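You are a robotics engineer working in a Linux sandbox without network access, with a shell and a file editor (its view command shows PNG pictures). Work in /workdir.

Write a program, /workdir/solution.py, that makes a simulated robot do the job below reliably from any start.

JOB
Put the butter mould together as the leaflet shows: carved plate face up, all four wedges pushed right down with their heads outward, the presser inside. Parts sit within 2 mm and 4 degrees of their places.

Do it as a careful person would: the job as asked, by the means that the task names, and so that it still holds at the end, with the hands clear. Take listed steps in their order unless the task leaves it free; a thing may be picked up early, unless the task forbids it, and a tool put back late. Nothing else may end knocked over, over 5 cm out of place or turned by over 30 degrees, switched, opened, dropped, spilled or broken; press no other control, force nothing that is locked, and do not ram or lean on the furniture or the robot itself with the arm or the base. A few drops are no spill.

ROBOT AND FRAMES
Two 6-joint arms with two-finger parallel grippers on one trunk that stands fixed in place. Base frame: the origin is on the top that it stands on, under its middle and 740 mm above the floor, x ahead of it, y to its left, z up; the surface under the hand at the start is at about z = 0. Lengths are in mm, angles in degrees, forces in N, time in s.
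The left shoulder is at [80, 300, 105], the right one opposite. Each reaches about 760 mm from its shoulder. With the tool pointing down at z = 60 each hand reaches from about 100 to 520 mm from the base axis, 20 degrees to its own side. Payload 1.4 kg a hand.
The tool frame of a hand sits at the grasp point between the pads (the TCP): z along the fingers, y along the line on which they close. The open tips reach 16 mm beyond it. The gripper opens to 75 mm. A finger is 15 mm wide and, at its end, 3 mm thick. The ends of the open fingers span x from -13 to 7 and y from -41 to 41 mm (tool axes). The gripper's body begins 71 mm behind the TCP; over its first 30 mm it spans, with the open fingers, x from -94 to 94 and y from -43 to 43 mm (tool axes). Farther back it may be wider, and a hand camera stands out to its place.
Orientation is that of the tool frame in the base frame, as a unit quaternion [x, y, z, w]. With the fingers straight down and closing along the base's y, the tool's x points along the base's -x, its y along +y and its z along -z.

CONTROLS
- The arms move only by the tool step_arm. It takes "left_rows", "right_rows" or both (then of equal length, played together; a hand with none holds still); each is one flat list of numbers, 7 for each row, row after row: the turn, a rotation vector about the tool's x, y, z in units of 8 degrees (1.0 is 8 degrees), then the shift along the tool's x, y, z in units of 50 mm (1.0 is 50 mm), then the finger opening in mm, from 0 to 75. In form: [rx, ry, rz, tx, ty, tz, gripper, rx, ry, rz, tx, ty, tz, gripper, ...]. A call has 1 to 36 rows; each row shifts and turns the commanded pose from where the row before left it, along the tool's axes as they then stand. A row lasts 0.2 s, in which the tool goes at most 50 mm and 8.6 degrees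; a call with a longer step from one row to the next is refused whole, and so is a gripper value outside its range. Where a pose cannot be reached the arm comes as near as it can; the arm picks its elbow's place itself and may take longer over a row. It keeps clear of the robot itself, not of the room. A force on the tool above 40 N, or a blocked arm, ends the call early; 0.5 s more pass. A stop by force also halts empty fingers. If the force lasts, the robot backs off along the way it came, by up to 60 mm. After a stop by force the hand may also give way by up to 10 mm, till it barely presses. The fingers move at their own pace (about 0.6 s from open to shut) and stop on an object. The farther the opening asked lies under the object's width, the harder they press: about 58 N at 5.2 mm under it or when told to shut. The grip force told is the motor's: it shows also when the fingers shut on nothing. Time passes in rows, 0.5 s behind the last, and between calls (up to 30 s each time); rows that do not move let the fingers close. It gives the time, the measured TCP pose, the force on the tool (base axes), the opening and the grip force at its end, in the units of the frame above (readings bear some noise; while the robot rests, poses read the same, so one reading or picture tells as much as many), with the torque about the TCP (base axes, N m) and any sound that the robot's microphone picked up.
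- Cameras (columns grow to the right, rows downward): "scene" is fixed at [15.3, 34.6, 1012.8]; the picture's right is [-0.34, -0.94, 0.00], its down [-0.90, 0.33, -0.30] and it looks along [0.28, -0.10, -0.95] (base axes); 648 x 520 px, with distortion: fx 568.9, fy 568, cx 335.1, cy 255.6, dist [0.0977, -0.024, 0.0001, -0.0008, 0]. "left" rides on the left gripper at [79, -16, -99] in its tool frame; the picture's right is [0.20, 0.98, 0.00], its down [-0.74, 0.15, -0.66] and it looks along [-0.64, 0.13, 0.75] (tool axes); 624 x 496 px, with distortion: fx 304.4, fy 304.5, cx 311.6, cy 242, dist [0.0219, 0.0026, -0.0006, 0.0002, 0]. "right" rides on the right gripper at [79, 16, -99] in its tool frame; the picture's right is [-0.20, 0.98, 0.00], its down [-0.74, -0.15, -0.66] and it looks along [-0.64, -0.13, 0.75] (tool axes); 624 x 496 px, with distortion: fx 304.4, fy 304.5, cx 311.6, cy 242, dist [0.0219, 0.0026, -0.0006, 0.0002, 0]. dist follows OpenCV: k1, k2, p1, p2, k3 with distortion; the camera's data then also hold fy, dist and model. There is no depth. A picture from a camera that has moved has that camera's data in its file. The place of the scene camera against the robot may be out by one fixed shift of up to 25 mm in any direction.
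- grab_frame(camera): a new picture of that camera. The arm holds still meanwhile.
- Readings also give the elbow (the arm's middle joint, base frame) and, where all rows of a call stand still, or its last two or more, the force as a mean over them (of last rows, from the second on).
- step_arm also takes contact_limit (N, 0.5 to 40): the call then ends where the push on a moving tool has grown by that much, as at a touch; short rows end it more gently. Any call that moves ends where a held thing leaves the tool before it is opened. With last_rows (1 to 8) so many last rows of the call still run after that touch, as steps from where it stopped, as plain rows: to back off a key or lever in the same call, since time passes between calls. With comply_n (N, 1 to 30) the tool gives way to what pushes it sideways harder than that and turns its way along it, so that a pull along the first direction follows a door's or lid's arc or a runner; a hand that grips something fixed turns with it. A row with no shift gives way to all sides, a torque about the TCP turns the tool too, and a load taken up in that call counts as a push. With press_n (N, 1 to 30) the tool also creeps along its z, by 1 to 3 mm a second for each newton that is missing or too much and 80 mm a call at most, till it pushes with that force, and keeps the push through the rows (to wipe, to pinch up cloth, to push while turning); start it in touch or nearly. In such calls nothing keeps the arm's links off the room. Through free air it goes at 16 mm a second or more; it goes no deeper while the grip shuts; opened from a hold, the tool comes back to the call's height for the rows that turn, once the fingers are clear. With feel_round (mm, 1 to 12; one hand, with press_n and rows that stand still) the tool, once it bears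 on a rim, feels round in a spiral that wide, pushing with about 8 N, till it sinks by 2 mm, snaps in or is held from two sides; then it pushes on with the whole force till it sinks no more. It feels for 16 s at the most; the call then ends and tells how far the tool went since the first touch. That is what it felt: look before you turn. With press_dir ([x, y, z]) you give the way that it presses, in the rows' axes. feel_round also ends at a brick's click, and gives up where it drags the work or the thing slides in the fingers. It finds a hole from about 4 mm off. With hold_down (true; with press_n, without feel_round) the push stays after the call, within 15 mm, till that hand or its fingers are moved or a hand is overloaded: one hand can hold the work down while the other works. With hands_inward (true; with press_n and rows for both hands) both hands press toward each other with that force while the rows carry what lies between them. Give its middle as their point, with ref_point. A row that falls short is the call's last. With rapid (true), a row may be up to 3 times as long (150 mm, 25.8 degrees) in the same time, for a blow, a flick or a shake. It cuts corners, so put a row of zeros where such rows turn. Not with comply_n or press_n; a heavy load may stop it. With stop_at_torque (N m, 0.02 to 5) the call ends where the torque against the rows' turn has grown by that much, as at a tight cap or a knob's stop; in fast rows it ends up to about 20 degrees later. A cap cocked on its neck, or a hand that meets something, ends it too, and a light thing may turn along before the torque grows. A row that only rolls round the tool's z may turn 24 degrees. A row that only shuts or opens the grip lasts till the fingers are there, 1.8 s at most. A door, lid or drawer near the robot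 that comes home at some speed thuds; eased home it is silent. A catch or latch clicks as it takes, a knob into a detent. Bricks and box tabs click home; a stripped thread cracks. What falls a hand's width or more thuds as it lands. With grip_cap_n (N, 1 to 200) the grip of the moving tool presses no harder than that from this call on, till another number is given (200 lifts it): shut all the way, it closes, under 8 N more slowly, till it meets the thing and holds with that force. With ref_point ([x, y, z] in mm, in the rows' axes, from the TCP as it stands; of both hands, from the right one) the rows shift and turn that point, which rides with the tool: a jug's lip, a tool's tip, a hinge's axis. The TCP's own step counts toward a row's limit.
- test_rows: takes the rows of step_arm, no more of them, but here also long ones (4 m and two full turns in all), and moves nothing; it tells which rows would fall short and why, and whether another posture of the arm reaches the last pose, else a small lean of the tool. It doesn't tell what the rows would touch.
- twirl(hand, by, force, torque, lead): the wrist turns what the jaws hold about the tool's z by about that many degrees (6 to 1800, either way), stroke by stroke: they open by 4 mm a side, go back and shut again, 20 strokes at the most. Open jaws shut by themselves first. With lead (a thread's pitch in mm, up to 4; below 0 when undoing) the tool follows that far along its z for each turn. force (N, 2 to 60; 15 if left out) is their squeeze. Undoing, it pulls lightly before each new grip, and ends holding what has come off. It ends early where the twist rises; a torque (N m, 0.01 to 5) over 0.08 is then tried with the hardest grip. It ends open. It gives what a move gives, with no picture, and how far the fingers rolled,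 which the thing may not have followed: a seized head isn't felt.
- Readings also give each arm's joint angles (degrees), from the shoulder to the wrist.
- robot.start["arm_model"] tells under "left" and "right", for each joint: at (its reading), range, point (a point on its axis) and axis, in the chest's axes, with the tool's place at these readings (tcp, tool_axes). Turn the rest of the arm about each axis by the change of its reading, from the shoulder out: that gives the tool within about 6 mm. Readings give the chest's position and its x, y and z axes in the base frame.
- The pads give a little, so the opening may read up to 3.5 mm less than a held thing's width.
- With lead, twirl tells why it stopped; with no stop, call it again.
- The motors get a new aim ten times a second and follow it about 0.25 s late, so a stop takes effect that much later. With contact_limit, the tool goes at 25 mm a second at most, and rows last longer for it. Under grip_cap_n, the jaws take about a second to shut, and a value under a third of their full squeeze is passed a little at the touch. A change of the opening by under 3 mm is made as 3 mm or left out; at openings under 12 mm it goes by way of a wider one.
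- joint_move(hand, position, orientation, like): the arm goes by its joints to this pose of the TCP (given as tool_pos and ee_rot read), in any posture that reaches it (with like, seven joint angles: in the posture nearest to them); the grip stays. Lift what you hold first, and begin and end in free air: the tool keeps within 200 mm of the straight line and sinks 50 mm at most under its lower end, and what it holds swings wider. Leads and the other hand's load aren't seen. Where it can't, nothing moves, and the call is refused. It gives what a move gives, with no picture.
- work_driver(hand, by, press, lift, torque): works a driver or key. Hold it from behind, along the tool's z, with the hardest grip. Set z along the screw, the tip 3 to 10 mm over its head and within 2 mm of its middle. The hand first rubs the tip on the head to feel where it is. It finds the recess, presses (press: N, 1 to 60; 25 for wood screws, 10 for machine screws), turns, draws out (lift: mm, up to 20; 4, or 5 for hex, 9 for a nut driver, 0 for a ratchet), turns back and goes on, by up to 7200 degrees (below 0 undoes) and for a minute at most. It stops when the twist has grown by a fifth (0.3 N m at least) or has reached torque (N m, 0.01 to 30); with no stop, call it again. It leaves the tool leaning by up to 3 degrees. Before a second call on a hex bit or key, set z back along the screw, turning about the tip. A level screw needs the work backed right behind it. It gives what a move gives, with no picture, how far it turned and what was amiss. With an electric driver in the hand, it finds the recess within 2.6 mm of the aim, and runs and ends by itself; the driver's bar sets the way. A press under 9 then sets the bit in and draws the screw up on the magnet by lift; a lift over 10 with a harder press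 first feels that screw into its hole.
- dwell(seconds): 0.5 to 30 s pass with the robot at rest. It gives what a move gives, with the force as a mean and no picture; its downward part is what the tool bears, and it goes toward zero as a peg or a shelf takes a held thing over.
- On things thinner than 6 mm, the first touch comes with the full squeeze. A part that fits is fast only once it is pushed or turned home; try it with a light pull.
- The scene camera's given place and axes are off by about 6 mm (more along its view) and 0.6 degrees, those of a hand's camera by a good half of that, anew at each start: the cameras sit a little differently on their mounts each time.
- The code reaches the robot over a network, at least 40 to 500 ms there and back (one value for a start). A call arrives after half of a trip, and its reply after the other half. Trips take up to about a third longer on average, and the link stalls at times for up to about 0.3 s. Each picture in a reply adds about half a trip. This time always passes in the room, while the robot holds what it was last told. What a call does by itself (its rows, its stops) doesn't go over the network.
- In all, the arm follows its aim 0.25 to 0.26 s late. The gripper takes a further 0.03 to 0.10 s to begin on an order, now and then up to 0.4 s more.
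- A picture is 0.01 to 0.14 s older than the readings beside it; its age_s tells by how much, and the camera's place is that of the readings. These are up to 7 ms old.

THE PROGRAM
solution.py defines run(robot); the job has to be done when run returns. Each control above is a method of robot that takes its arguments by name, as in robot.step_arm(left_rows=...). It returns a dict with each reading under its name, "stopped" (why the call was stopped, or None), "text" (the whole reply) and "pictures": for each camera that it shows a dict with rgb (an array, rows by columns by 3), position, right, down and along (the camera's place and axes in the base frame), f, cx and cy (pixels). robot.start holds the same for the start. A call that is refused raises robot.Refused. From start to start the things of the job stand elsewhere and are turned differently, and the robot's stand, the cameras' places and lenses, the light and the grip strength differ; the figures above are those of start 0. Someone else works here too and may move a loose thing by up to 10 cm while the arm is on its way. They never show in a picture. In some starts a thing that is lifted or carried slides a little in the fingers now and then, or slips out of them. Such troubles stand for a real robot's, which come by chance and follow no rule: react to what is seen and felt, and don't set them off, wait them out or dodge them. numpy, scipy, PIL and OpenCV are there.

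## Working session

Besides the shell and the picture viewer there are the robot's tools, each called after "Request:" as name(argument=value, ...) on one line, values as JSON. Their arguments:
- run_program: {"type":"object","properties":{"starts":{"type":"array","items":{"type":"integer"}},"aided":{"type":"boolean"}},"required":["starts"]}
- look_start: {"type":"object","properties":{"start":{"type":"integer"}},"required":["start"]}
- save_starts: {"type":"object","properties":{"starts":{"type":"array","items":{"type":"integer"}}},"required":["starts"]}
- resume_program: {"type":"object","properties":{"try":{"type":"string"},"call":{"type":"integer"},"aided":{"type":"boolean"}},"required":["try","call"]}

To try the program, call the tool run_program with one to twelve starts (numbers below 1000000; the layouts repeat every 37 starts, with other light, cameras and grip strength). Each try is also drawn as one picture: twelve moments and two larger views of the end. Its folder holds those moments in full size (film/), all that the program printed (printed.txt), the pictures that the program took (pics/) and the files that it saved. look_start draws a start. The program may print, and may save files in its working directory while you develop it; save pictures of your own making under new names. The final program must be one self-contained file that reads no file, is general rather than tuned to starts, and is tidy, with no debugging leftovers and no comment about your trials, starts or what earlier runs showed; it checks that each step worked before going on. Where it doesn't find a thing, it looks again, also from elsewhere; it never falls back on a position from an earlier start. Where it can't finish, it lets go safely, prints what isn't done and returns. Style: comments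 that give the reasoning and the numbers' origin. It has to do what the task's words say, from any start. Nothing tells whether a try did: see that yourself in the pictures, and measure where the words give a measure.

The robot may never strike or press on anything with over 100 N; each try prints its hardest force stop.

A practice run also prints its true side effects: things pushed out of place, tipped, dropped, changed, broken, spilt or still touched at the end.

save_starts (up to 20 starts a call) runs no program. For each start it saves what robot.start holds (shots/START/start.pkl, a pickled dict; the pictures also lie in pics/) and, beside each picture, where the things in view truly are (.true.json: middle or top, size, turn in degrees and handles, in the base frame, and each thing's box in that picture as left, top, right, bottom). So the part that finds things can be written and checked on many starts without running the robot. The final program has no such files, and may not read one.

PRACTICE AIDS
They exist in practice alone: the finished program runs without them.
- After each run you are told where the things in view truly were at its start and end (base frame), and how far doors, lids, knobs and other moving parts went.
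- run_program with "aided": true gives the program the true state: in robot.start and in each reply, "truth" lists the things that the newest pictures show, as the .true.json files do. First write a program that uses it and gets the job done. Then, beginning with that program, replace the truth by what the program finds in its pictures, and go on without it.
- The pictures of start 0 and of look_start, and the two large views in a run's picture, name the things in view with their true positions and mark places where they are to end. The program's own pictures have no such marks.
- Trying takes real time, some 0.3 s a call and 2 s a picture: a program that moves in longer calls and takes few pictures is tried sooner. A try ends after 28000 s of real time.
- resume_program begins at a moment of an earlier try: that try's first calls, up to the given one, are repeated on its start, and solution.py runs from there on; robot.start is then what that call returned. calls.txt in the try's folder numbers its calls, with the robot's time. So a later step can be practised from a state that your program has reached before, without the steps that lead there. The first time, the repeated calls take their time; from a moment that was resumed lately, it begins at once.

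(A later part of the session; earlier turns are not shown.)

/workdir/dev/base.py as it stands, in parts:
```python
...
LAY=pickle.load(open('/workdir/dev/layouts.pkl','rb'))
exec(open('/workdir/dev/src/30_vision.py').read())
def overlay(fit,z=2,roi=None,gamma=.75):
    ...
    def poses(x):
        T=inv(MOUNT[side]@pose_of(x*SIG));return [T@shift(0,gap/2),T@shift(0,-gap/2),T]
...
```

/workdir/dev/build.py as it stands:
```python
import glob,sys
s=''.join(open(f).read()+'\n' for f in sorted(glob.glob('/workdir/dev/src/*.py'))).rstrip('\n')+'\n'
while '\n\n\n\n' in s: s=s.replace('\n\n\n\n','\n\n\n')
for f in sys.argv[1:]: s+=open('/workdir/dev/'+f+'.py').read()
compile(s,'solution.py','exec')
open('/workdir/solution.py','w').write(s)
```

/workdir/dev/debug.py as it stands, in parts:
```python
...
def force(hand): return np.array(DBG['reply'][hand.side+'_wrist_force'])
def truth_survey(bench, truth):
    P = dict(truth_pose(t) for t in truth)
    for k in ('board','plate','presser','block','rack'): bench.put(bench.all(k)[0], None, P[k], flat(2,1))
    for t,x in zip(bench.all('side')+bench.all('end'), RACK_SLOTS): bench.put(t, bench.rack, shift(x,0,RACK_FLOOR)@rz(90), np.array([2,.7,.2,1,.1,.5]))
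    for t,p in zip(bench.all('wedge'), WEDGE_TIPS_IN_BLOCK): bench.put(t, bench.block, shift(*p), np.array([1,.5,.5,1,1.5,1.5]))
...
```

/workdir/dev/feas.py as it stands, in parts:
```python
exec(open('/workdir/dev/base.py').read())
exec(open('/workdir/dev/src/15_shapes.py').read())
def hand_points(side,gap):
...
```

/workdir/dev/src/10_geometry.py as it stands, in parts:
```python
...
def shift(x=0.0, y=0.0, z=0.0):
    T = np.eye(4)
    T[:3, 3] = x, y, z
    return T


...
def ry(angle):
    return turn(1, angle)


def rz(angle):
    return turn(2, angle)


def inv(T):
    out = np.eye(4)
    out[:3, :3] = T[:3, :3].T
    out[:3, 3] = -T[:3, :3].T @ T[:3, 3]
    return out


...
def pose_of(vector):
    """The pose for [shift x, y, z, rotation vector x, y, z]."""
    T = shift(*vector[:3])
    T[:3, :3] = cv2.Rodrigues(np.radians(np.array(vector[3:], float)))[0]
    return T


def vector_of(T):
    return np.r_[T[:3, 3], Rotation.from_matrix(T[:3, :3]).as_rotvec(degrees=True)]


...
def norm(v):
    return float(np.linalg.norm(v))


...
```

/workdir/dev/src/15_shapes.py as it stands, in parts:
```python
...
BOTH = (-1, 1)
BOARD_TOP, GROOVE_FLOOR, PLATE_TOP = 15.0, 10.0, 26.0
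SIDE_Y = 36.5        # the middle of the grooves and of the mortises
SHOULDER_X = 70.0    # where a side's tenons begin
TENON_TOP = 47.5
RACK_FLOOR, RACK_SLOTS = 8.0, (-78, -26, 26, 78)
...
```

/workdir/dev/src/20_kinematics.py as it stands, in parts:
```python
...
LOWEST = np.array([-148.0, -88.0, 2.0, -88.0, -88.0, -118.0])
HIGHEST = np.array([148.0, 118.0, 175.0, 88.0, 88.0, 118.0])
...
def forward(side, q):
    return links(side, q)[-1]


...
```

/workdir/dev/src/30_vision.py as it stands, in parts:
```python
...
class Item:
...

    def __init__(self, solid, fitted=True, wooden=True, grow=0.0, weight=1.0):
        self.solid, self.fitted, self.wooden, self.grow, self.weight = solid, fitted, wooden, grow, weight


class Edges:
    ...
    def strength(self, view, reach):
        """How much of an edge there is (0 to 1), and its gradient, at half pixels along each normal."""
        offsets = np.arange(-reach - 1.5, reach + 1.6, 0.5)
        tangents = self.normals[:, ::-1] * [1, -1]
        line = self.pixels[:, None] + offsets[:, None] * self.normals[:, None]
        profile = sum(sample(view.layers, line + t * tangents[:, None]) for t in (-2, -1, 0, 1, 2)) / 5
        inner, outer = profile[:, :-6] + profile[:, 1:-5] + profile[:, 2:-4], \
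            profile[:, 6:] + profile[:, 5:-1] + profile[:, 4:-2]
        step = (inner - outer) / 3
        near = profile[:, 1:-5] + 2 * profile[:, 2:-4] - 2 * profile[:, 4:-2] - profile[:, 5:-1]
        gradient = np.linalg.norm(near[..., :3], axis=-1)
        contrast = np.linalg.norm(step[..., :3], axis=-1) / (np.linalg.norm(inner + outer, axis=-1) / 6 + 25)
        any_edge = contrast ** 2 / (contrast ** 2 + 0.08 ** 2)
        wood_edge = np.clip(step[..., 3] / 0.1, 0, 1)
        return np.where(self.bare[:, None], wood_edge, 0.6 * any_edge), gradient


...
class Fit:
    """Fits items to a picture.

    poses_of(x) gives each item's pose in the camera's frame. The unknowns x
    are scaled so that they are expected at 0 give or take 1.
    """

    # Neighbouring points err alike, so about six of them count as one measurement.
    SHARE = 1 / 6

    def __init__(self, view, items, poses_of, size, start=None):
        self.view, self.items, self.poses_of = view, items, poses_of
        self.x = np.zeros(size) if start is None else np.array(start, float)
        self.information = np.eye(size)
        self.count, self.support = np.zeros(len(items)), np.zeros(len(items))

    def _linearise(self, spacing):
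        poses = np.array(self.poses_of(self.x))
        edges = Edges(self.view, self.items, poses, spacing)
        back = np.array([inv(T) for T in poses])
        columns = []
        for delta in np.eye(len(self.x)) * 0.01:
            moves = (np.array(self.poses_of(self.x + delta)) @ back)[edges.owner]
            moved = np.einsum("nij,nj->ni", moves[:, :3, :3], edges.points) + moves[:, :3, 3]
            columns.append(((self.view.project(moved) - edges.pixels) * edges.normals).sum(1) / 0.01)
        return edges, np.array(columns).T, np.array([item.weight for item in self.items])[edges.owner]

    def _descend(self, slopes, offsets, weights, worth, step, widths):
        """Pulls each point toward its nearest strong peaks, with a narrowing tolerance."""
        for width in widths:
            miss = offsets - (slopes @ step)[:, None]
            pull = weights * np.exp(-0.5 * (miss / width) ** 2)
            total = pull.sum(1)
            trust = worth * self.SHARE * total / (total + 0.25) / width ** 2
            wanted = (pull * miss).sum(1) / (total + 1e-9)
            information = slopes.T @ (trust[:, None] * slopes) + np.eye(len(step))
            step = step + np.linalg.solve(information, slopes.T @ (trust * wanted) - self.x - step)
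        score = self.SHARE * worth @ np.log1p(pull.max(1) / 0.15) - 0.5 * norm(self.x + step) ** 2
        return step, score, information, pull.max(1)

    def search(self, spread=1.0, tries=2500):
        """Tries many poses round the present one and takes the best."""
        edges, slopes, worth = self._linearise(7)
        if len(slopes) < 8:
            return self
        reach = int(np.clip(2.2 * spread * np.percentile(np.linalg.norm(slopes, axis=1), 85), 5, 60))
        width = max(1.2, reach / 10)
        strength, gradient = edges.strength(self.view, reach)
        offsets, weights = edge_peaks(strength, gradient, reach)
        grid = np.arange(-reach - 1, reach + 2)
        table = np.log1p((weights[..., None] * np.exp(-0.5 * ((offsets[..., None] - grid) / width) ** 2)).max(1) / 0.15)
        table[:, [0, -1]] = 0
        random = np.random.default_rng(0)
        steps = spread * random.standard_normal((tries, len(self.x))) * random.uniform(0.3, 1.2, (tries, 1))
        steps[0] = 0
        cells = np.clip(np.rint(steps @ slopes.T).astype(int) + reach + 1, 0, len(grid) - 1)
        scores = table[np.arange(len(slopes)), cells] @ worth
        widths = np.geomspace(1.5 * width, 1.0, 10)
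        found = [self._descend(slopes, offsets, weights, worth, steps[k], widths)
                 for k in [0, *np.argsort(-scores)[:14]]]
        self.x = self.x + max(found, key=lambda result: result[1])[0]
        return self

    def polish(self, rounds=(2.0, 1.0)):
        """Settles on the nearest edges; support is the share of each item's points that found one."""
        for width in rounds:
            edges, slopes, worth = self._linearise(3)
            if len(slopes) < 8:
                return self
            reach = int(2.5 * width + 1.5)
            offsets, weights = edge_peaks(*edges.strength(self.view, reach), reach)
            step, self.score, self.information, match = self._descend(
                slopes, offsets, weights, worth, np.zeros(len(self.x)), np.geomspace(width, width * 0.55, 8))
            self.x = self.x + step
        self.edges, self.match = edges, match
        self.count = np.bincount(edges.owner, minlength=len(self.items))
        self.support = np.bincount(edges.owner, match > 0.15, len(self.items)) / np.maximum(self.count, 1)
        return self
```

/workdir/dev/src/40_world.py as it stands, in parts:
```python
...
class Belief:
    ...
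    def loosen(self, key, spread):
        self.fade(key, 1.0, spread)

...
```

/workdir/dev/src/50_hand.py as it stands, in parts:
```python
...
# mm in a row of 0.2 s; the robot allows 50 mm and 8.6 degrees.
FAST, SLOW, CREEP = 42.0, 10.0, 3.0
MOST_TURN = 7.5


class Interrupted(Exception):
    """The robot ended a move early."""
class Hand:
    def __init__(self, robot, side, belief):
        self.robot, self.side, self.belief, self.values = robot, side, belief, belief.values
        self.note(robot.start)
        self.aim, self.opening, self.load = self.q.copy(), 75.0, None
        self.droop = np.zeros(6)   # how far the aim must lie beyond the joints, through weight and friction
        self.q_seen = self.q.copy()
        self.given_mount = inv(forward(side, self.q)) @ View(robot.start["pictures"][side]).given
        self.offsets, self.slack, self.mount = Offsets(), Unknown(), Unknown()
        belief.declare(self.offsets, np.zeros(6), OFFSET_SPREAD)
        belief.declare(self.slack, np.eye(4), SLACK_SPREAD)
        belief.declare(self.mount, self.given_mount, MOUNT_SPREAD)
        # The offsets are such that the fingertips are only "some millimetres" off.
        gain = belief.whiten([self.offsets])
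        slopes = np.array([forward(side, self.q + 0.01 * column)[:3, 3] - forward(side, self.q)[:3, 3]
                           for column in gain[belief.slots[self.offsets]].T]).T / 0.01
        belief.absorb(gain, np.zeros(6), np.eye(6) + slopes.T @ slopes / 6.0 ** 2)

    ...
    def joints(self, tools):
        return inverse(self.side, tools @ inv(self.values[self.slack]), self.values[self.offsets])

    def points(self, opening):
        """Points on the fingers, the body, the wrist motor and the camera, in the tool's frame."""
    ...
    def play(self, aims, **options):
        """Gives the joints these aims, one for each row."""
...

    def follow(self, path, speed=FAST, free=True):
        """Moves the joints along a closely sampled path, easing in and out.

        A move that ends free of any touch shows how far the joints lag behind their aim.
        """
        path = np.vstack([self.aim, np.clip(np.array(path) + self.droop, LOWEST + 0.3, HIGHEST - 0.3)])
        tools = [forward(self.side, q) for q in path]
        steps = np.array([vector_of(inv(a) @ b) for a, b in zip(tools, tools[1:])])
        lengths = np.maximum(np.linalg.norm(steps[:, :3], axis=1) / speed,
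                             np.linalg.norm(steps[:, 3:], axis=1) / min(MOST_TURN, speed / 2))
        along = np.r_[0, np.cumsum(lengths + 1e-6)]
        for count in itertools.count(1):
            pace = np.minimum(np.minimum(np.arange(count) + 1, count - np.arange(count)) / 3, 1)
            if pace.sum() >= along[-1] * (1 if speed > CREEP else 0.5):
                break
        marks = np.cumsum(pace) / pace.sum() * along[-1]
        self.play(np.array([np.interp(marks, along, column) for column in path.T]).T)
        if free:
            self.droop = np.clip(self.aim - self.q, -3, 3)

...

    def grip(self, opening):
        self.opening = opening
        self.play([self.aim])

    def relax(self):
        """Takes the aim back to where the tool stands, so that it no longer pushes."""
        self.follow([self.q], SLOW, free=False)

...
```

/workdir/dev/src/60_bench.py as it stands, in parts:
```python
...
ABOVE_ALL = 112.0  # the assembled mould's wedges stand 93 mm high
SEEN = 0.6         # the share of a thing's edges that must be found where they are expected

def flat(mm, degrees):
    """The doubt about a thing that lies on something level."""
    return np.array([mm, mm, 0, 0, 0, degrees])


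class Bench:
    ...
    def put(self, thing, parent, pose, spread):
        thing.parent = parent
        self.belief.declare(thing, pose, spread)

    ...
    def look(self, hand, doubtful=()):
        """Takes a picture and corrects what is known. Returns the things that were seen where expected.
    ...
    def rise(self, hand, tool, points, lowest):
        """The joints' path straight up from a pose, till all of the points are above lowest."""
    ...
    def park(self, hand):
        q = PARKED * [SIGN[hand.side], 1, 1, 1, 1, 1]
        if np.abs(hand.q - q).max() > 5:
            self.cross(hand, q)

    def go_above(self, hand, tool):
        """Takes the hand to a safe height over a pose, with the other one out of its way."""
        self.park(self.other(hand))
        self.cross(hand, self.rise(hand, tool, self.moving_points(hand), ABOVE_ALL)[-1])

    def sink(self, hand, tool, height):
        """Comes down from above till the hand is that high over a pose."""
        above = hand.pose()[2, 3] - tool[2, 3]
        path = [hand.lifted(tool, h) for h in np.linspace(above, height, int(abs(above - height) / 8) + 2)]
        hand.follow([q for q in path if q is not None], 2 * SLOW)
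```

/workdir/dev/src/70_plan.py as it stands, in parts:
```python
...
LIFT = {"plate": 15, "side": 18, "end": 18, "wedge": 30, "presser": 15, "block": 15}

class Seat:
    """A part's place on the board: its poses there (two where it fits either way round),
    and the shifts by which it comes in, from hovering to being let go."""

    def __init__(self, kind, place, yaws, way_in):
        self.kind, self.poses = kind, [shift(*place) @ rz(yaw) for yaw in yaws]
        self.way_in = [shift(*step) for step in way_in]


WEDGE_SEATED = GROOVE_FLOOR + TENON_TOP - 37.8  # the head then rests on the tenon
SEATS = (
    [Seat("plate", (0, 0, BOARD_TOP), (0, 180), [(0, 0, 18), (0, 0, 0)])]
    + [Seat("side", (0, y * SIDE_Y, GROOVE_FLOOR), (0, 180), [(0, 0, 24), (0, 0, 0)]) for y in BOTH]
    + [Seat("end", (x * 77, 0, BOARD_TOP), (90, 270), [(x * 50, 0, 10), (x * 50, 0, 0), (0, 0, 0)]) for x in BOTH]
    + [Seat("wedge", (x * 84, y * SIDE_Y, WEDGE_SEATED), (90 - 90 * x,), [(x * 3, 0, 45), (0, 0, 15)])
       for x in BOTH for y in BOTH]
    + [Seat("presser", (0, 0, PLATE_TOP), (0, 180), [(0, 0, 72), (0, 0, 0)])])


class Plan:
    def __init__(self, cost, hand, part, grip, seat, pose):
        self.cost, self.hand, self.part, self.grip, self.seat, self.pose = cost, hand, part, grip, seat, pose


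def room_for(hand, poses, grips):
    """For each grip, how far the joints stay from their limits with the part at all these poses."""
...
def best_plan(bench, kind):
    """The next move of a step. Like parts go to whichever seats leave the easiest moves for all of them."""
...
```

```bash
cd /workdir; python3 - <<'E'
def sub(p,a,b,n=1):
    s=open(p).read(); assert s.count(a)>=1,(p,a); open(p,'w').write(s.replace(a,b))
p='dev/src/50_hand.py'
s=open(p).read()
i=s.index('    def follow(self');j=s.index('    def grip(self')
s=s[:i]+'''    def follow(self, path, speed=FAST, shaking=False, settle=False):
        """Moves the joints along a closely sampled path, easing in and out.

        Friction leaves the tool up to 3 mm off its aim. A light shaking on the
        way, or one that dies away at the end (settle), brings that to 0.4 mm.
        """
        path = np.vstack([self.aim, np.array(path) + self.droop])
        tools = [forward(self.side, q) for q in path]
        steps = np.array([vector_of(inv(a) @ b) for a, b in zip(tools, tools[1:])])
        lengths = np.maximum(np.linalg.norm(steps[:, :3], axis=1) / speed,
                             np.linalg.norm(steps[:, 3:], axis=1) / min(MOST_TURN, speed / 2))
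        along = np.r_[0, np.cumsum(lengths + 1e-6)]
        for count in itertools.count(1):
            pace = np.minimum(np.minimum(np.arange(count) + 1, count - np.arange(count)) * SLOW / speed, 1)
            if pace.sum() >= along[-1]:
                break
        marks = np.cumsum(pace) / pace.sum() * along[-1]
        aims = np.array([np.interp(marks, along, column) for column in path.T]).T
        if shaking:
            aims[:-1] += 0.45 * np.outer((-1) ** np.arange(count - 1), SHAKE)
        if settle:
            aims = np.vstack([aims, aims[-1] + np.outer(DYING_AWAY, SHAKE)])
        self.play(np.clip(aims, LOWEST + 0.3, HIGHEST - 0.3))
        if settle:
            self.droop = np.clip(self.aim - self.q, -2, 2)

    def line(self, *goals):
        """The joints' path for straight moves of the tool through these poses."""
        path, here = [], self.pose(q=self.aim - self.droop)
        for goal in goals:
            step = vector_of(inv(here) @ goal)
            count = int(max(norm(step[:3]) / 8, norm(step[3:]) / 3)) + 1
            path += [here @ pose_of(step * k / count) for k in range(1, count + 1)]
            here = goal
        q, room = self.joints(np.array(path))
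        if room.min() < -1:
            raise Interrupted("out of reach")
        return q

    def move(self, *goals, speed=SLOW, **how):
        self.follow(self.line(*goals), speed, **how)

'''+s[j:]
s=s.replace("self.follow([self.q], SLOW, free=False)","self.follow([self.q], SLOW)")
s=s.replace('''FAST, SLOW, CREEP = 42.0, 10.0, 3.0
MOST_TURN = 7.5
''','''FAST, SLOW, CREEP = 42.0, 10.0, 2.5
MOST_TURN = 7.5
# Degrees for each joint, a little more than its friction holds back; the signs
# make the joints' effects on the tool nearly cancel.
SHAKE = np.array([0.7, 1.1, -1.1, 1.0, -1.0, -0.8])
DYING_AWAY = (0.72, -0.58, 0.47, -0.38, 0.28, -0.16, 0.0)
''')
s=s.replace("through weight and friction","through weight")
open(p,'w').write(s)
sub('dev/src/15_shapes.py','BOARD_TOP, GROOVE_FLOOR, PLATE_TOP = 15.0, 10.0, 26.0','BOARD_TOP, GROOVE_FLOOR, PLATE_TOP = 16.0, 11.0, 27.0')
sub('dev/src/15_shapes.py','TENON_TOP = 47.5','TENON_TOP = 47.2')
p='dev/src/60_bench.py'
sub(p,'''    def sink(self, hand, tool, height):''','''    def sink(self, hand, tool, height, settle=False):''')
sub(p,'''if q is not None], 2 * SLOW)''','''if q is not None], 2 * SLOW, settle=settle)''')
# tolerance that grows for near edges
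p='dev/src/30_vision.py'
sub(p,'''    def _descend(self, slopes, offsets, weights, worth, step, widths):
        """Pulls each point toward its nearest strong peaks, with a narrowing tolerance."""
        for width in widths:
            miss = offsets - (slopes @ step)[:, None]
            pull = weights * np.exp(-0.5 * (miss / width) ** 2)''','''    def _descend(self, edges, slopes, offsets, weights, step, widths):
        """Pulls each point toward its nearest strong peaks, with a narrowing tolerance."""
        for pixels in widths:
            width = np.hypot(pixels, self.BEVEL * self.view.focal[0] / edges.points[:, 2])
            miss = offsets - (slopes @ step)[:, None]
            pull = weights * np.exp(-0.5 * (miss / width[:, None]) ** 2)''')
sub(p,"trust = worth * self.SHARE","trust = self.SHARE")
sub(p,"score = self.SHARE * worth @ np.log1p(pull.max(1) / 0.15) - 0.5","score = self.SHARE * np.log1p(pull.max(1) / 0.15).sum() - 0.5")
sub(p,"return edges, np.array(columns).T, np.array([item.weight for item in self.items])[edges.owner]","return edges, np.array(columns).T")
sub(p,"edges, slopes, worth = ","edges, slopes = ")
sub(p,"cells] @ worth","cells].sum(1)")
sub(p,"self._descend(slopes, offsets, weights, worth, steps[k], widths)","self._descend(edges, slopes, offsets, weights, steps[k], widths)")
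sub(p,"                slopes, offsets, weights, worth, np.zeros(len(self.x)), np.geomspace(width, width * 0.55, 8))","                edges, slopes, offsets, weights, np.zeros(len(self.x)), np.geomspace(width, width * 0.45, 8))")
sub(p,"    SHARE = 1 / 6\n","    SHARE = 1 / 6\n    BEVEL = 0.25  # mm by which a rounded edge may seem to lie off its line\n")
sub(p,'''    def __init__(self, solid, fitted=True, wooden=True, grow=0.0, weight=1.0):
        self.solid, self.fitted, self.wooden, self.grow, self.weight = solid, fitted, wooden, grow, weight''','''    def __init__(self, solid, fitted=True, wooden=True, grow=0.0):
        self.solid, self.fitted, self.wooden, self.grow = solid, fitted, wooden, grow''')
sub(p,"0.08 ** 2)","0.06 ** 2)")
sub(p,"        self.count, self.support = np.zeros(len(items)), np.zeros(len(items))","        self.count, self.support, self.score = np.zeros(len(items)), np.zeros(len(items)), 0.0")
sub('dev/src/60_bench.py',"SEEN = 0.6 ","SEEN = 0.5 ")
p='dev/src/70_plan.py'
s=open(p).read()
i=s.index('class Seat:');j=s.index('class Plan:')
s=s[:i]+'''class Seat:
    """A part's place on the board.

    poses: one, or two where the part fits either way round. hover: the shift from
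    there at which it is free of all else. gate: the shift just short of the first
    touch. stages: the heights to go down to, each a little under a rim to be passed.
    """

    def __init__(self, kind, place, yaws, hover, gate, stages):
        self.kind, self.poses = kind, [shift(*place) @ rz(yaw) for yaw in yaws]
        self.hover, self.gate, self.stages = shift(*hover), shift(*gate), stages
        self.way_in = [self.hover, self.gate, shift(z=stages[-1])]


WEDGE_SEATED = GROOVE_FLOOR + TENON_TOP - 37.8  # the head then rests on the tenon
SEATS = (
    [Seat("plate", (0, 0, BOARD_TOP), (0, 180), (0, 0, 18), (0, 0, 12), (3, 0))]
    + [Seat("side", (0, y * SIDE_Y, GROOVE_FLOOR), (0, 180), (0, 4 * y, 22), (0, y, 9), (0,)) for y in BOTH]
    + [Seat("end", (x * 77, 0, BOARD_TOP), (90, 270), (x * 50, 0, 10), (x * 45, 0, 2), (0,)) for x in BOTH]
    + [Seat("wedge", (x * 84, y * SIDE_Y, WEDGE_SEATED), (90 - 90 * x,), (x * 7, 0, 46), (x * 3, 0, 42), (32, 15))
       for x in BOTH for y in BOTH]
    + [Seat("presser", (0, 0, PLATE_TOP), (0, 180), (0, 0, 73), (0, 0, 69), (59, 48, 0))])


'''+s[j:]
open(p,'w').write(s)
E
cat > dev/src/80_job.py <<'E'

# ---------------------------------------------------------------------------
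# The job
# ---------------------------------------------------------------------------

IN_HAND = np.array([0.8, 0.5, 0.6, 1.0, 0.8, 0.8])
PRESS = 4.0  # mm beyond a touch; the soft arm then presses with about 1 N for each
# How far a seated part can lie off its place: mm and degrees.
PLAY = np.array([0.6, 0.6, 0.15, 0.4, 0.3, 0.4])


def take(bench, plan):
    hand, part, grip = plan.hand, plan.part, plan.grip
    hand.opening = grip.opening
    bench.go_above(hand, part.pose() @ grip.pose)
    bench.look(hand)
    bench.sink(hand, part.pose() @ grip.pose, 34)
    bench.look(hand)
    bench.sink(hand, part.pose() @ grip.pose, 5, settle=True)
    bench.look(hand)
    hand.move(part.pose() @ grip.pose, speed=CREEP, shaking=True)
    before = inv(hand.pose()) @ part.pose()
    hand.grip(0)
    error = vector_of(before @ grip.pose)
    print("grip error", error, "gap", hand.gap)
    bench.put(part, hand, pose_of(error * [1, 0, 1, 0, 1, 0]) @ inv(grip.pose), IN_HAND)
    hand.load = part
    hand.move(shift(z=LIFT[part.kind]) @ hand.pose())
    bench.look(hand)


def tool_for(bench, plan, step):
    """Where the tool must be for the held part to be at its seat, shifted by step."""
    return bench.board.pose() @ step @ plan.pose @ inv(bench.belief.values[plan.part])


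def miss_of(bench, plan):
    """The part's shift and turn from its seat, in the board's axes."""
    pose = inv(bench.board.pose()) @ plan.part.pose()
    return np.r_[pose[:3, 3] - plan.pose[:3, 3], vector_of(pose @ inv(plan.pose))[3:]]


def line_up(bench, plan):
    """Brings the part to the gate, looking and correcting till it is there within a millimetre."""
    gate = plan.seat.gate
    for _ in range(3):
        plan.hand.move(tool_for(bench, plan, gate), settle=True)
        bench.look(plan.hand)
        miss = miss_of(bench, plan) - np.r_[gate[:3, 3], 0, 0, 0]
        print("line up", miss)
        if norm(miss[:3]) < 1.2 and abs(miss[5]) < 0.6:
            break


def bring(bench, plan):
    hand = plan.hand
    bench.go_above(hand, tool_for(bench, plan, plan.seat.hover))
    bench.look(hand)
    bench.sink(hand, tool_for(bench, plan, plan.seat.hover), 0, settle=True)
    bench.look(hand)


def circle_on(bench, plan, radius):
    """Rubs the part round on the rim that it stands on, tipped so that its leading edge can drop in."""
    height = miss_of(bench, plan)[2] - PRESS
    centre, goals = shift(*plan.pose[:3, 3]), []
    for angle in range(0, 405, 45):
        tipped = centre @ rz(angle) @ shift(radius) @ ry(0.4 * radius) @ rz(-angle) @ inv(centre)
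        goals.append(tool_for(bench, plan, shift(z=height) @ tipped))
    plan.hand.move(*goals, tool_for(bench, plan, shift(z=height)), speed=1.5 * CREEP)


def lower_in(bench, plan):
    """Lowers the part into its seat. Returns whether it got there."""
    hand, seat = plan.hand, plan.seat
    line_up(bench, plan)
    for stage in seat.stages:
        beyond = PRESS if stage == 0 else 0
        hand.move(tool_for(bench, plan, shift(seat.gate[0, 3] * (stage > 20), 0, miss_of(bench, plan)[2] - 1)),
                  tool_for(bench, plan, shift(seat.gate[0, 3] * (stage > 20), 0, stage - beyond)), speed=CREEP, shaking=True)
        print("stage", stage, miss_of(bench, plan), force(hand))
        for radius in (3.0, 4.0, 5.0, 6.0, None):
            if miss_of(bench, plan)[2] < stage + 2.5:
                break
            if radius is None:
                return False
            circle_on(bench, plan, radius)
            print("circle", radius, miss_of(bench, plan), force(hand))
    bench.belief.loosen(bench.board, flat(1.0, 0.3))
    bench.look(hand)
    print("seen", miss_of(bench, plan))
    return True


def slide_on(bench, plan):
    hand, out = plan.hand, np.sign(plan.pose[0, 3])
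    line_up(bench, plan)
    for x in (26, -PRESS):
        hand.move(tool_for(bench, plan, shift(out * (abs(miss_of(bench, plan)[0]) - 1), 0, 0.5)),
                  tool_for(bench, plan, shift(out * x, 0, 0.5)), speed=CREEP, shaking=True)
        print("slid", x, miss_of(bench, plan), force(hand))
        bench.belief.loosen(bench.board, flat(3.0, 1.0))
        bench.look(hand)
        print("seen", miss_of(bench, plan))
    return True


def let_go(bench, plan):
    hand, part = plan.hand, plan.part
    hand.relax()
    hand.grip(min(75, plan.grip.width + 14))
    hand.load = None
    bench.put(part, bench.board, plan.pose, np.array([1.5, 1.5, 6 if part.kind == "wedge" else 2, 1.5, 1.5, 1.5]))
    part.seat = plan.seat
    hand.follow(bench.rise(hand, hand.pose(), hand.points(75), 115), SLOW)
    hand.grip(75)
    bench.look(hand, [part])
    print("placed", part.kind, miss_of(bench, plan))
    if part.kind != "wedge":
        bench.put(part, bench.board, plan.pose, PLAY)
E
cat > dev/x1.py <<'E'
def run(robot):
    bench=Bench(robot); truth_survey(bench, robot.start['truth'])
    for kind in ['plate']+['side']*2+['end']*2+['wedge']*4+['presser']:
        plan=best_plan(bench,kind)
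        if plan is None: print('NO PLAN',kind); continue
        print('PLAN',kind,plan.hand.side,plan.cost,plan.grip.width)
        take(bench,plan); bring(bench,plan)
        for k in range(3):
            if (slide_on if kind=='end' else lower_in)(bench,plan): break
        let_go(bench,plan)
    for h in bench.hands: bench.park(h); print(h.side,bench.belief.values[h.offsets])
E
python3 dev/build.py x1 debug;  python3 dev/dry.py 0 2>&1 | grep -E "PLAN|Error|line [0-9]|^t "
```

```text
PLAN plate right 0.6458394041264223 56
PLAN side left 1.5796177911310845 15
PLAN side left 3.607113390443479 15
PLAN end left 1.3385387919840417 14
PLAN end right 7.049778840850346 14
PLAN wedge right 1.286393418263015 7
PLAN wedge right 2.2240178990189623 7
PLAN wedge right 2.7593813541050616 7
PLAN wedge right 4.642202970641081 7
PLAN presser right 1.9007015916335992 28
t 215.99999999999628
```

Request:
run_program(starts=[0], aided=true)

```text
start 0: the program ran to its end; ended at 484 s after 292 calls; force stops 0; side effects: none; picture: runs/012_start0/film.png
truly, at the start (base frame, mm): mould board middle [394.0, -61.0, 12.0], turned -89.0 degrees; carved plate middle [241.0, -296.0, 6.0], turned -157.0 degrees; mould side middle [305.0, 231.0, 43.0], turned -104.0 degrees; arched mould end middle [406.0, 205.0, 46.0], turned -14.0 degrees; wedge middle [396.0, -298.0, 43.0], turned -73.0 degrees; wedge middle [407.0, -335.0, 43.0], turned -73.0 degrees; mould side middle [356.0, 218.0, 43.0], turned -104.0 degrees; arched mould end middle [457.0, 192.0, 46.0], turned -14.0 degrees; wedge middle [418.0, -371.0, 43.0], turned -73.0 degrees; wedge middle [429.0, -408.0, 43.0], turned -73.0 degrees; butter presser middle [484.0, -521.0, 42.0], turned -156.0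 degrees; wedge block middle [411.0, -350.0, 15.0], turned -73.0 degrees; drying rack middle [381.0, 212.0, 10.0], turned -14.0 degrees; butter mould leaflet middle [670.0, -96.0, 133.0], turned -92.0 degrees
truly, at the end (base frame, mm): mould board middle [361.0, -64.0, 12.0], turned -100.0 degrees; carved plate middle [361.0, -64.0, 22.0], turned -100.0 degrees; mould side middle [324.0, -57.0, 46.0], turned 80.0 degrees; arched mould end middle [346.0, -140.0, 54.0], turned -101.0 degrees; wedge middle [341.0, 37.0, 57.0], turned 80.0 degrees; wedge middle [413.0, 24.0, 57.0], turned 80.0 degrees; mould side middle [396.0, -69.0, 46.0], turned 80.0 degrees; arched mould end middle [373.0, 13.0, 54.0], turned 80.0 degrees; wedge middle [308.0, -150.0, 57.0], turned -100.0 degrees; wedge middle [444.0, -156.0, 48.0], turned -100.0 degrees; butter presser middle [397.0, -62.0, 128.0], turned -89.0 degrees; drying rack middle [380.0, 212.0, 10.0], turned -14.0 degrees; wedge block middle [443.0, -95.0, 22.0], turned -100.0 degrees
3/0.87
  look 99 r call 263 (0.4s) REJ boa 69/0.06 pla 11/0.27 sid 87/0.18 sid 24/0.17 end 42/0.48 end 92/0.14 wed 40/0.10 wed 25/0.12 wed 58/0.26 rac 629/0.85 | rac 630/0.86 | pre 223/0.87
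line up [ 0.02 -1.67  0.08 -0.19 -0.    0.39]
  look 100 r call 265 (0.6s) REJ boa 61/0.08 pla 12/0.00 sid 84/0.26 sid 26/0.15 end 45/0.53 end 91/0.13 wed 38/0.13 wed 16/0.06 wed 69/0.25 rac 621/0.85 | end 40/0.60 rac 617/0.85 | pre 223/0.89
line up [ 1.27 -0.5   1.75 -0.04  0.34  0.1 ]
  look 101 r call 267 (0.6s) REJ boa 67/0.09 pla 11/0.18 sid 86/0.20 sid 24/0.08 end 43/0.56 end 92/0.15 wed 39/0.18 wed 28/0.00 wed 62/0.16 rac 599/0.87 | end 44/0.55 rac 597/0.87 | pre 223/0.87
line up [ 1.26 -0.17 -1.16 -0.18  0.04 -0.03]
stage 59 [-0.24  1.09 66.44  0.43  0.61  0.  ] [1.7 1.2 2.7]
circle 3.0 [-0.96 -0.46 65.83  0.24  0.78  0.05] [-1.2 -0.5 -0.2]
circle 4.0 [-0.69 -0.15 65.43  0.17  0.97  0.23] [-1.3 -0.7 -0.5]
circle 5.0 [ 0.04  0.1  65.53  0.29  0.94 -0.05] [ 0.1 -1.2  1. ]
circle 6.0 [ 0.92 -0.42 65.63  0.36  0.81  0.19] [-3.2 -2.3 -1.1]
  look 102 r call 274 (0.7s) REJ boa 64/0.06 pla 13/0.15 sid 86/0.24 sid 22/0.18 end 46/0.52 end 94/0.11 wed 35/0.14 wed 23/0.04 wed 64/0.17 rac 592/0.87 | REJ end 44/0.50 rac 593/0.86 | rac 591/0.87 | pre 223/0.88
line up [ 0.39 -0.22 -1.08 -0.04  0.1   0.04]
stage 59 [-2.    0.71 66.06  0.32  0.6  -0.07] [ 0.6 -0.3  1.7]
circle 3.0 [-1.09 -0.71 65.86  0.07  0.59  0.07] [-1.2 -1.2 -1.8]
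circle 4.0 [-0.09 -1.12 65.85  0.07  0.59  0.07] [-1.1 -1.2 -0.5]
circle 5.0 [ 0.2  -0.72 65.55  0.08  0.84  0.1 ] [-1.5 -0.8 -1.1]
circle 6.0 [ 0.94 -0.95 65.55 -0.02  0.51  0.29] [-2.2 -2.1 -1.9]
  look 103 r call 281 (0.6s) REJ boa 64/0.09 pla 11/0.36 sid 86/0.20 sid 24/0.17 end 43/0.49 end 94/0.12 wed 38/0.13 wed 22/0.05 wed 66/0.23 rac 596/0.87 | rac 603/0.87 | pre 223/0.88
line up [ 0.58 -0.07 -0.65 -0.2   0.03  0.01]
stage 59 [-1.29  0.14 66.01  0.49  0.51  0.03] [0.1 0.2 2. ]
circle 3.0 [-1.39  0.38 65.61  0.37  0.83  0.13] [-2.9 -2.3 -3.3]
circle 4.0 [ 0.43 -0.47 65.5   0.42  0.97  0.14] [-0.9 -0.6 -0.7]
circle 5.0 [-0.05 -1.19 65.7   0.24  0.79 -0.01] [-1.8 -1.3 -0.3]
circle 6.0 [ 0.29 -1.09 66.    0.17  0.7   0.35] [-1.3 -1.7 -1.1]
  look 104 r call 291 (0.6s) REJ boa 64/0.09 pla 3/0.00 sid 87/0.25 sid 137/0.16 end 61/0.20 end 150/0.17 wed 38/0.11 wed 31/0.03 wed 63/0.19 rac 625/0.83 | rac 627/0.83 | REJ pre 136/0.16
placed presser [0. 0. 0. 0. 0. 0.]
left [ 0.54  0.71 -1.01  1.94  1.24  4.88]
right [ 0.48 -0.19  0.21 -0.39 -1.05 -2.88]
```

```bash
cd /workdir; d=$(ls -d runs/* | tail -1); echo $d; grep -v "^  look" $d/printed.txt | cut -c1-200
```

```text
runs/012_start0
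PLAN plate right 0.6458394041264223 56
grip error [ 1.4  -0.19  0.91 -0.01  0.04 -0.07] gap 54.9
line up [ 1.77  0.46 -0.84 -0.1   0.09 -0.03]
line up [ 0.5  -0.23  1.28 -0.22  0.08 -0.05]
line up [ 0.99 -0.09 -0.26 -0.2   0.04  0.04]
stage 3 [-0.16  0.75  6.21  0.27  0.24 -0.14] [-0.7  0.  -0.4]
circle 3.0 [ 0.12 -0.18  5.01  0.19  0.31  0.03] [-1.1 -1.5 -0.5]
stage 0 [-0.48 -0.16 -0.17 -0.12 -0.01  0.13] [-0.6 -0.1  0.4]
seen [ 0.26 -0.06  0.07 -0.32  0.14  0.22]
placed plate [ 0.34 -0.14 -0.34  0.06  0.    0.28]
PLAN side left 1.5749595708146313 15
grip error [ 0.06  0.73  2.31 -0.23 -0.02  0.12] gap 14.3
line up [ 0.34 -0.62  0.85  0.02 -0.11 -0.14]
stage 0 [ 0.02 -0.61  3.72  0.17 -0.28 -0.17] [ 0.6 -0.3  3.7]
circle 3.0 [ 0.42  1.58  0.26  0.43  0.45 -0.06] [-0.4 -1.3 -1.1]
seen [ 0.43  0.25  0.77  0.48  0.38 -0.2 ]
placed side [ 0.11  0.75 -0.15  0.65 -0.04 -0.35]
PLAN side left 3.6464344191421976 15
grip error [ 1.97  0.65  1.37 -0.07 -0.29  0.02] gap 14.3
line up [ 0.01 -0.46  1.75  0.05 -0.    0.04]
line up [-0.86 -0.34  1.35  0.24 -0.23 -0.12]
line up [-0.5  -0.09  0.03  0.   -0.29  0.02]
stage 0 [0.15 2.67 5.24 0.5  0.03 0.25] [ 1.8 -1.7  4.1]
circle 3.0 [0.55 3.34 5.28 0.96 0.12 0.13] [-1.2 -0.2  1.9]
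circle 4.0 [0.4  1.03 0.61 0.24 0.41 0.01] [ 0.  -1.4  0.5]
seen [-0.39  0.24  0.32 -0.07  0.23 -0.11]
placed side [ 0.27  0.17  0.08  1.04 -0.5  -0.1 ]
PLAN end left 1.2026146234602768 14
grip error [ 0.1  -0.25  1.92  0.12  0.23 -0.15] gap 13.3
line up [ 0.29  0.24  0.04  0.05  0.16 -0.09]
slid 26 [-28.76  -1.03   1.1   -0.05   0.23  -0.02] [-2.   1.1 -2.6]
seen [-29.28  -1.11   1.48  -0.01   0.3    0.03]
slid -4.0 [ 0.08 -0.86  0.85 -0.28  0.21  0.1 ] [-2.5  3.4 -2.6]
seen [ 0.4  -1.26  1.27 -0.56  0.25 -0.03]
placed end [-0.61 -0.05  0.76  0.05  0.13  0.02]
PLAN end right 7.090745822145532 14
grip error [ 0.69 -0.28  0.81 -0.12  0.11 -0.02] gap 13.3
line up [-0.91  0.32 -0.25  0.16  0.14  0.12]
slid 26 [27.47 -0.89  0.78 -0.09 -0.03 -0.2 ] [-1.   0.6 -1.2]
seen [28.48 -0.53  0.26 -0.2  -0.02 -0.31]
slid -4.0 [ 0.79 -0.2   0.95 -0.14 -0.45 -0.28] [-1.8 -1.9 -0.8]
seen [ 1.08 -0.59  0.12 -0.12 -0.44 -0.35]
placed end [ 0.44 -0.46  0.15 -0.49  0.07 -0.1 ]
PLAN wedge right 1.2633959161943766 7
grip error [-0.61 -0.15  1.57  0.13  0.32  0.01] gap 5.9
line up [-0.01  2.35 -0.57  0.2  -0.1  -0.36]
line up [-0.48  0.52  0.07  0.13 -0.02  0.36]
stage 32 [ 3.07  0.76 37.42  0.32  0.   -0.17] [ 0.  -0.1  2. ]
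circle 3.0 [ 1.17  0.39 37.44  0.24  0.25 -0.33] [-1.1 -1.1  1.4]
circle 4.0 [ 1.06  1.   37.45  0.4   0.25 -0.33] [-1.5 -1.1  0.5]
circle 5.0 [ 0.86 -0.52 34.93  0.16  0.16 -0.17] [-0.7 -0.8  0.2]
circle 6.0 [ 0.87 -1.32 31.91 -0.17  0.16 -0.24] [-0.7 -0.5 -0.7]
stage 15 [ 1.27 -1.48 14.67 -0.23 -0.25 -0.32] [0.6 0.  0.2]
seen [ 2.15  0.39 14.88 -0.14 -0.26 -0.06]
placed wedge [ 0.23  0.3   1.75 -0.17  0.01  0.1 ]
PLAN wedge right 2.229024013197683 7
grip error [ 0.91 -0.99  1.92  0.26 -0.06 -0.26] gap 5.9
line up [ 0.39 -1.28  0.32 -0.35  0.17  0.15]
line up [ 0.44 -0.22  1.06 -0.07  0.22  0.23]
stage 32 [-3.5  -0.36 32.17 -0.12  0.06  0.12] [3.7 2.2 1.2]
stage 15 [-2.4   0.35 16.9   0.01  0.38 -0.07] [0.9 0.9 0.4]
seen [-1.98  0.39 16.73 -0.13  0.48 -0.18]
placed wedge [-0.2  -0.21 -0.38 -0.36  0.05  0.27]
PLAN wedge right 4.956455486049924 7
grip error [ 0.92  0.65  2.55  0.12 -0.18 -0.12] gap 5.9
line up [-1.14 -1.34 -3.99 -0.08 -0.17  0.52]
line up [ 1.42  0.17 -1.33 -0.2   0.08 -0.17]
line up [ 0.75  0.71  1.2  -0.01  0.18 -0.07]
stage 32 [-3.34 -0.66 32.12 -0.17 -0.13  0.22] [-1.7 -1.3  0.2]
stage 15 [-0.1  -0.33 15.37 -0.18  0.02  0.22] [3.7 1.8 0.3]
seen [ 0.06 -0.63 14.5  -0.47 -0.01  0.63]
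placed wedge [-0.05 -0.25  0.47  0.28  0.22  0.2 ]
PLAN wedge right 6.280499411130546 19
grip error [ 1.29  1.07  1.45 -0.19  0.4   0.38] gap 18.9
line up [-5.98 26.66 29.3   6.59  2.24 -0.92]
line up [-6.28 30.15 27.21  7.27  2.21 -1.12]
line up [-6.77 30.85 26.76  7.26  2.19 -1.15]
stage 32 [-1.56 11.87 27.72  1.82  0.82 -0.27] [ 1.4 -0.3  0. ]
stage 15 [ 2.97 -6.66  1.67 -2.08 -0.48 -0.7 ] [2.1 0.2 2.2]
seen [ 1.52 -6.66  0.7  -2.03 -0.39 -0.76]
placed wedge [0. 0. 0. 0. 0. 0.]
PLAN presser right 1.95501065797849 28
grip error [ 0.06 -0.03 -0.2   0.08 -0.31 -0.16] gap 26.2
line up [ 0.02 -1.67  0.08 -0.19 -0.    0.39]
line up [ 1.27 -0.5   1.75 -0.04  0.34  0.1 ]
line up [ 1.26 -0.17 -1.16 -0.18  0.04 -0.03]
stage 59 [-0.24  1.09 66.44  0.43  0.61  0.  ] [1.7 1.2 2.7]
circle 3.0 [-0.96 -0.46 65.83  0.24  0.78  0.05] [-1.2 -0.5 -0.2]
circle 4.0 [-0.69 -0.15 65.43  0.17  0.97  0.23] [-1.3 -0.7 -0.5]
circle 5.0 [ 0.04  0.1  65.53  0.29  0.94 -0.05] [ 0.1 -1.2  1. ]
circle 6.0 [ 0.92 -0.42 65.63  0.36  0.81  0.19] [-3.2 -2.3 -1.1]
line up [ 0.39 -0.22 -1.08 -0.04  0.1   0.04]
stage 59 [-2.    0.71 66.06  0.32  0.6  -0.07] [ 0.6 -0.3  1.7]
circle 3.0 [-1.09 -0.71 65.86  0.07  0.59  0.07] [-1.2 -1.2 -1.8]
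circle 4.0 [-0.09 -1.12 65.85  0.07  0.59  0.07] [-1.1 -1.2 -0.5]
circle 5.0 [ 0.2  -0.72 65.55  0.08  0.84  0.1 ] [-1.5 -0.8 -1.1]
circle 6.0 [ 0.94 -0.95 65.55 -0.02  0.51  0.29] [-2.2 -2.1 -1.9]
line up [ 0.58 -0.07 -0.65 -0.2   0.03  0.01]
stage 59 [-1.29  0.14 66.01  0.49  0.51  0.03] [0.1 0.2 2. ]
circle 3.0 [-1.39  0.38 65.61  0.37  0.83  0.13] [-2.9 -2.3 -3.3]
circle 4.0 [ 0.43 -0.47 65.5   0.42  0.97  0.14] [-0.9 -0.6 -0.7]
circle 5.0 [-0.05 -1.19 65.7   0.24  0.79 -0.01] [-1.8 -1.3 -0.3]
circle 6.0 [ 0.29 -1.09 66.    0.17  0.7   0.35] [-1.3 -1.7 -1.1]
placed presser [0. 0. 0. 0. 0. 0.]
left [ 0.54  0.71 -1.01  1.94  1.24  4.88]
right [ 0.48 -0.19  0.21 -0.39 -1.05 -2.88]
```

```bash
cd /workdir; grep -n -A22 "PLAN wedge right 6.28" runs/012_start0/printed.txt | cut -c1-230
```

```text
155:PLAN wedge right 6.280499411130546 19
156-  look 82 r call 221 (0.1s) boa 4/1.00 wed 110/0.91 pre 192/0.83 blo 31/0.97
157-  look 83 r call 223 (0.1s) wed 110/0.94 pre 199/0.69 blo 59/0.98
158-  look 84 r call 225 (0.1s) wed 100/0.92 pre 195/0.76 blo 123/0.99
159-grip error [ 1.29  1.07  1.45 -0.19  0.4   0.38] gap 18.9
160-  look 85 r call 229 (0.2s) REJ boa 6/0.00 pre 208/0.69 blo 99/0.04 | pre 207/0.69 | wed 120/0.70
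161-  look 86 r call 231 (0.2s) REJ sid 12/0.00 end 22/0.05 | wed 128/0.64
162-  look 87 r call 233 (0.1s) end 17/0.59 | wed 129/0.63
163-  look 88 r call 235 (0.1s) REJ end 18/0.39 | wed 127/0.63
164-line up [-5.98 26.66 29.3   6.59  2.24 -0.92]
165-  look 89 r call 237 (0.1s) end 18/0.56 | wed 128/0.60
166-line up [-6.28 30.15 27.21  7.27  2.21 -1.12]
167-  look 90 r call 239 (0.1s) sid 1/0.00 end 18/0.56 | wed 127/0.63
168-line up [-6.77 30.85 26.76  7.26  2.19 -1.15]
169-stage 32 [-1.56 11.87 27.72  1.82  0.82 -0.27] [ 1.4 -0.3  0. ]
170-stage 15 [ 2.97 -6.66  1.67 -2.08 -0.48 -0.7 ] [2.1 0.2 2.2]
171-  look 91 r call 242 (0.3s) REJ boa 3/0.00 sid 46/0.26 sid 58/0.24 end 33/0.12 wed 66/0.24 blo 13/0.00 | wed 17/1.00
172-seen [ 1.52 -6.66  0.7  -2.03 -0.39 -0.76]
173-  look 92 r call 247 (0.3s) REJ boa 33/0.09 sid 86/0.08 sid 98/0.31 end 73/0.15 end 1/0.00 wed 78/0.19 pre 20/0.95 blo 90/0.02 | pre 20/1.00 | REJ wed 48/0.44
174-placed wedge [0. 0. 0. 0. 0. 0.]
175-PLAN presser right 1.95501065797849 28
176-  look 93 r call 249 (0.1s) pre 260/0.89
177-  look 94 r call 251 (0.2s) pre 252/0.88 blo 5/0.00
```

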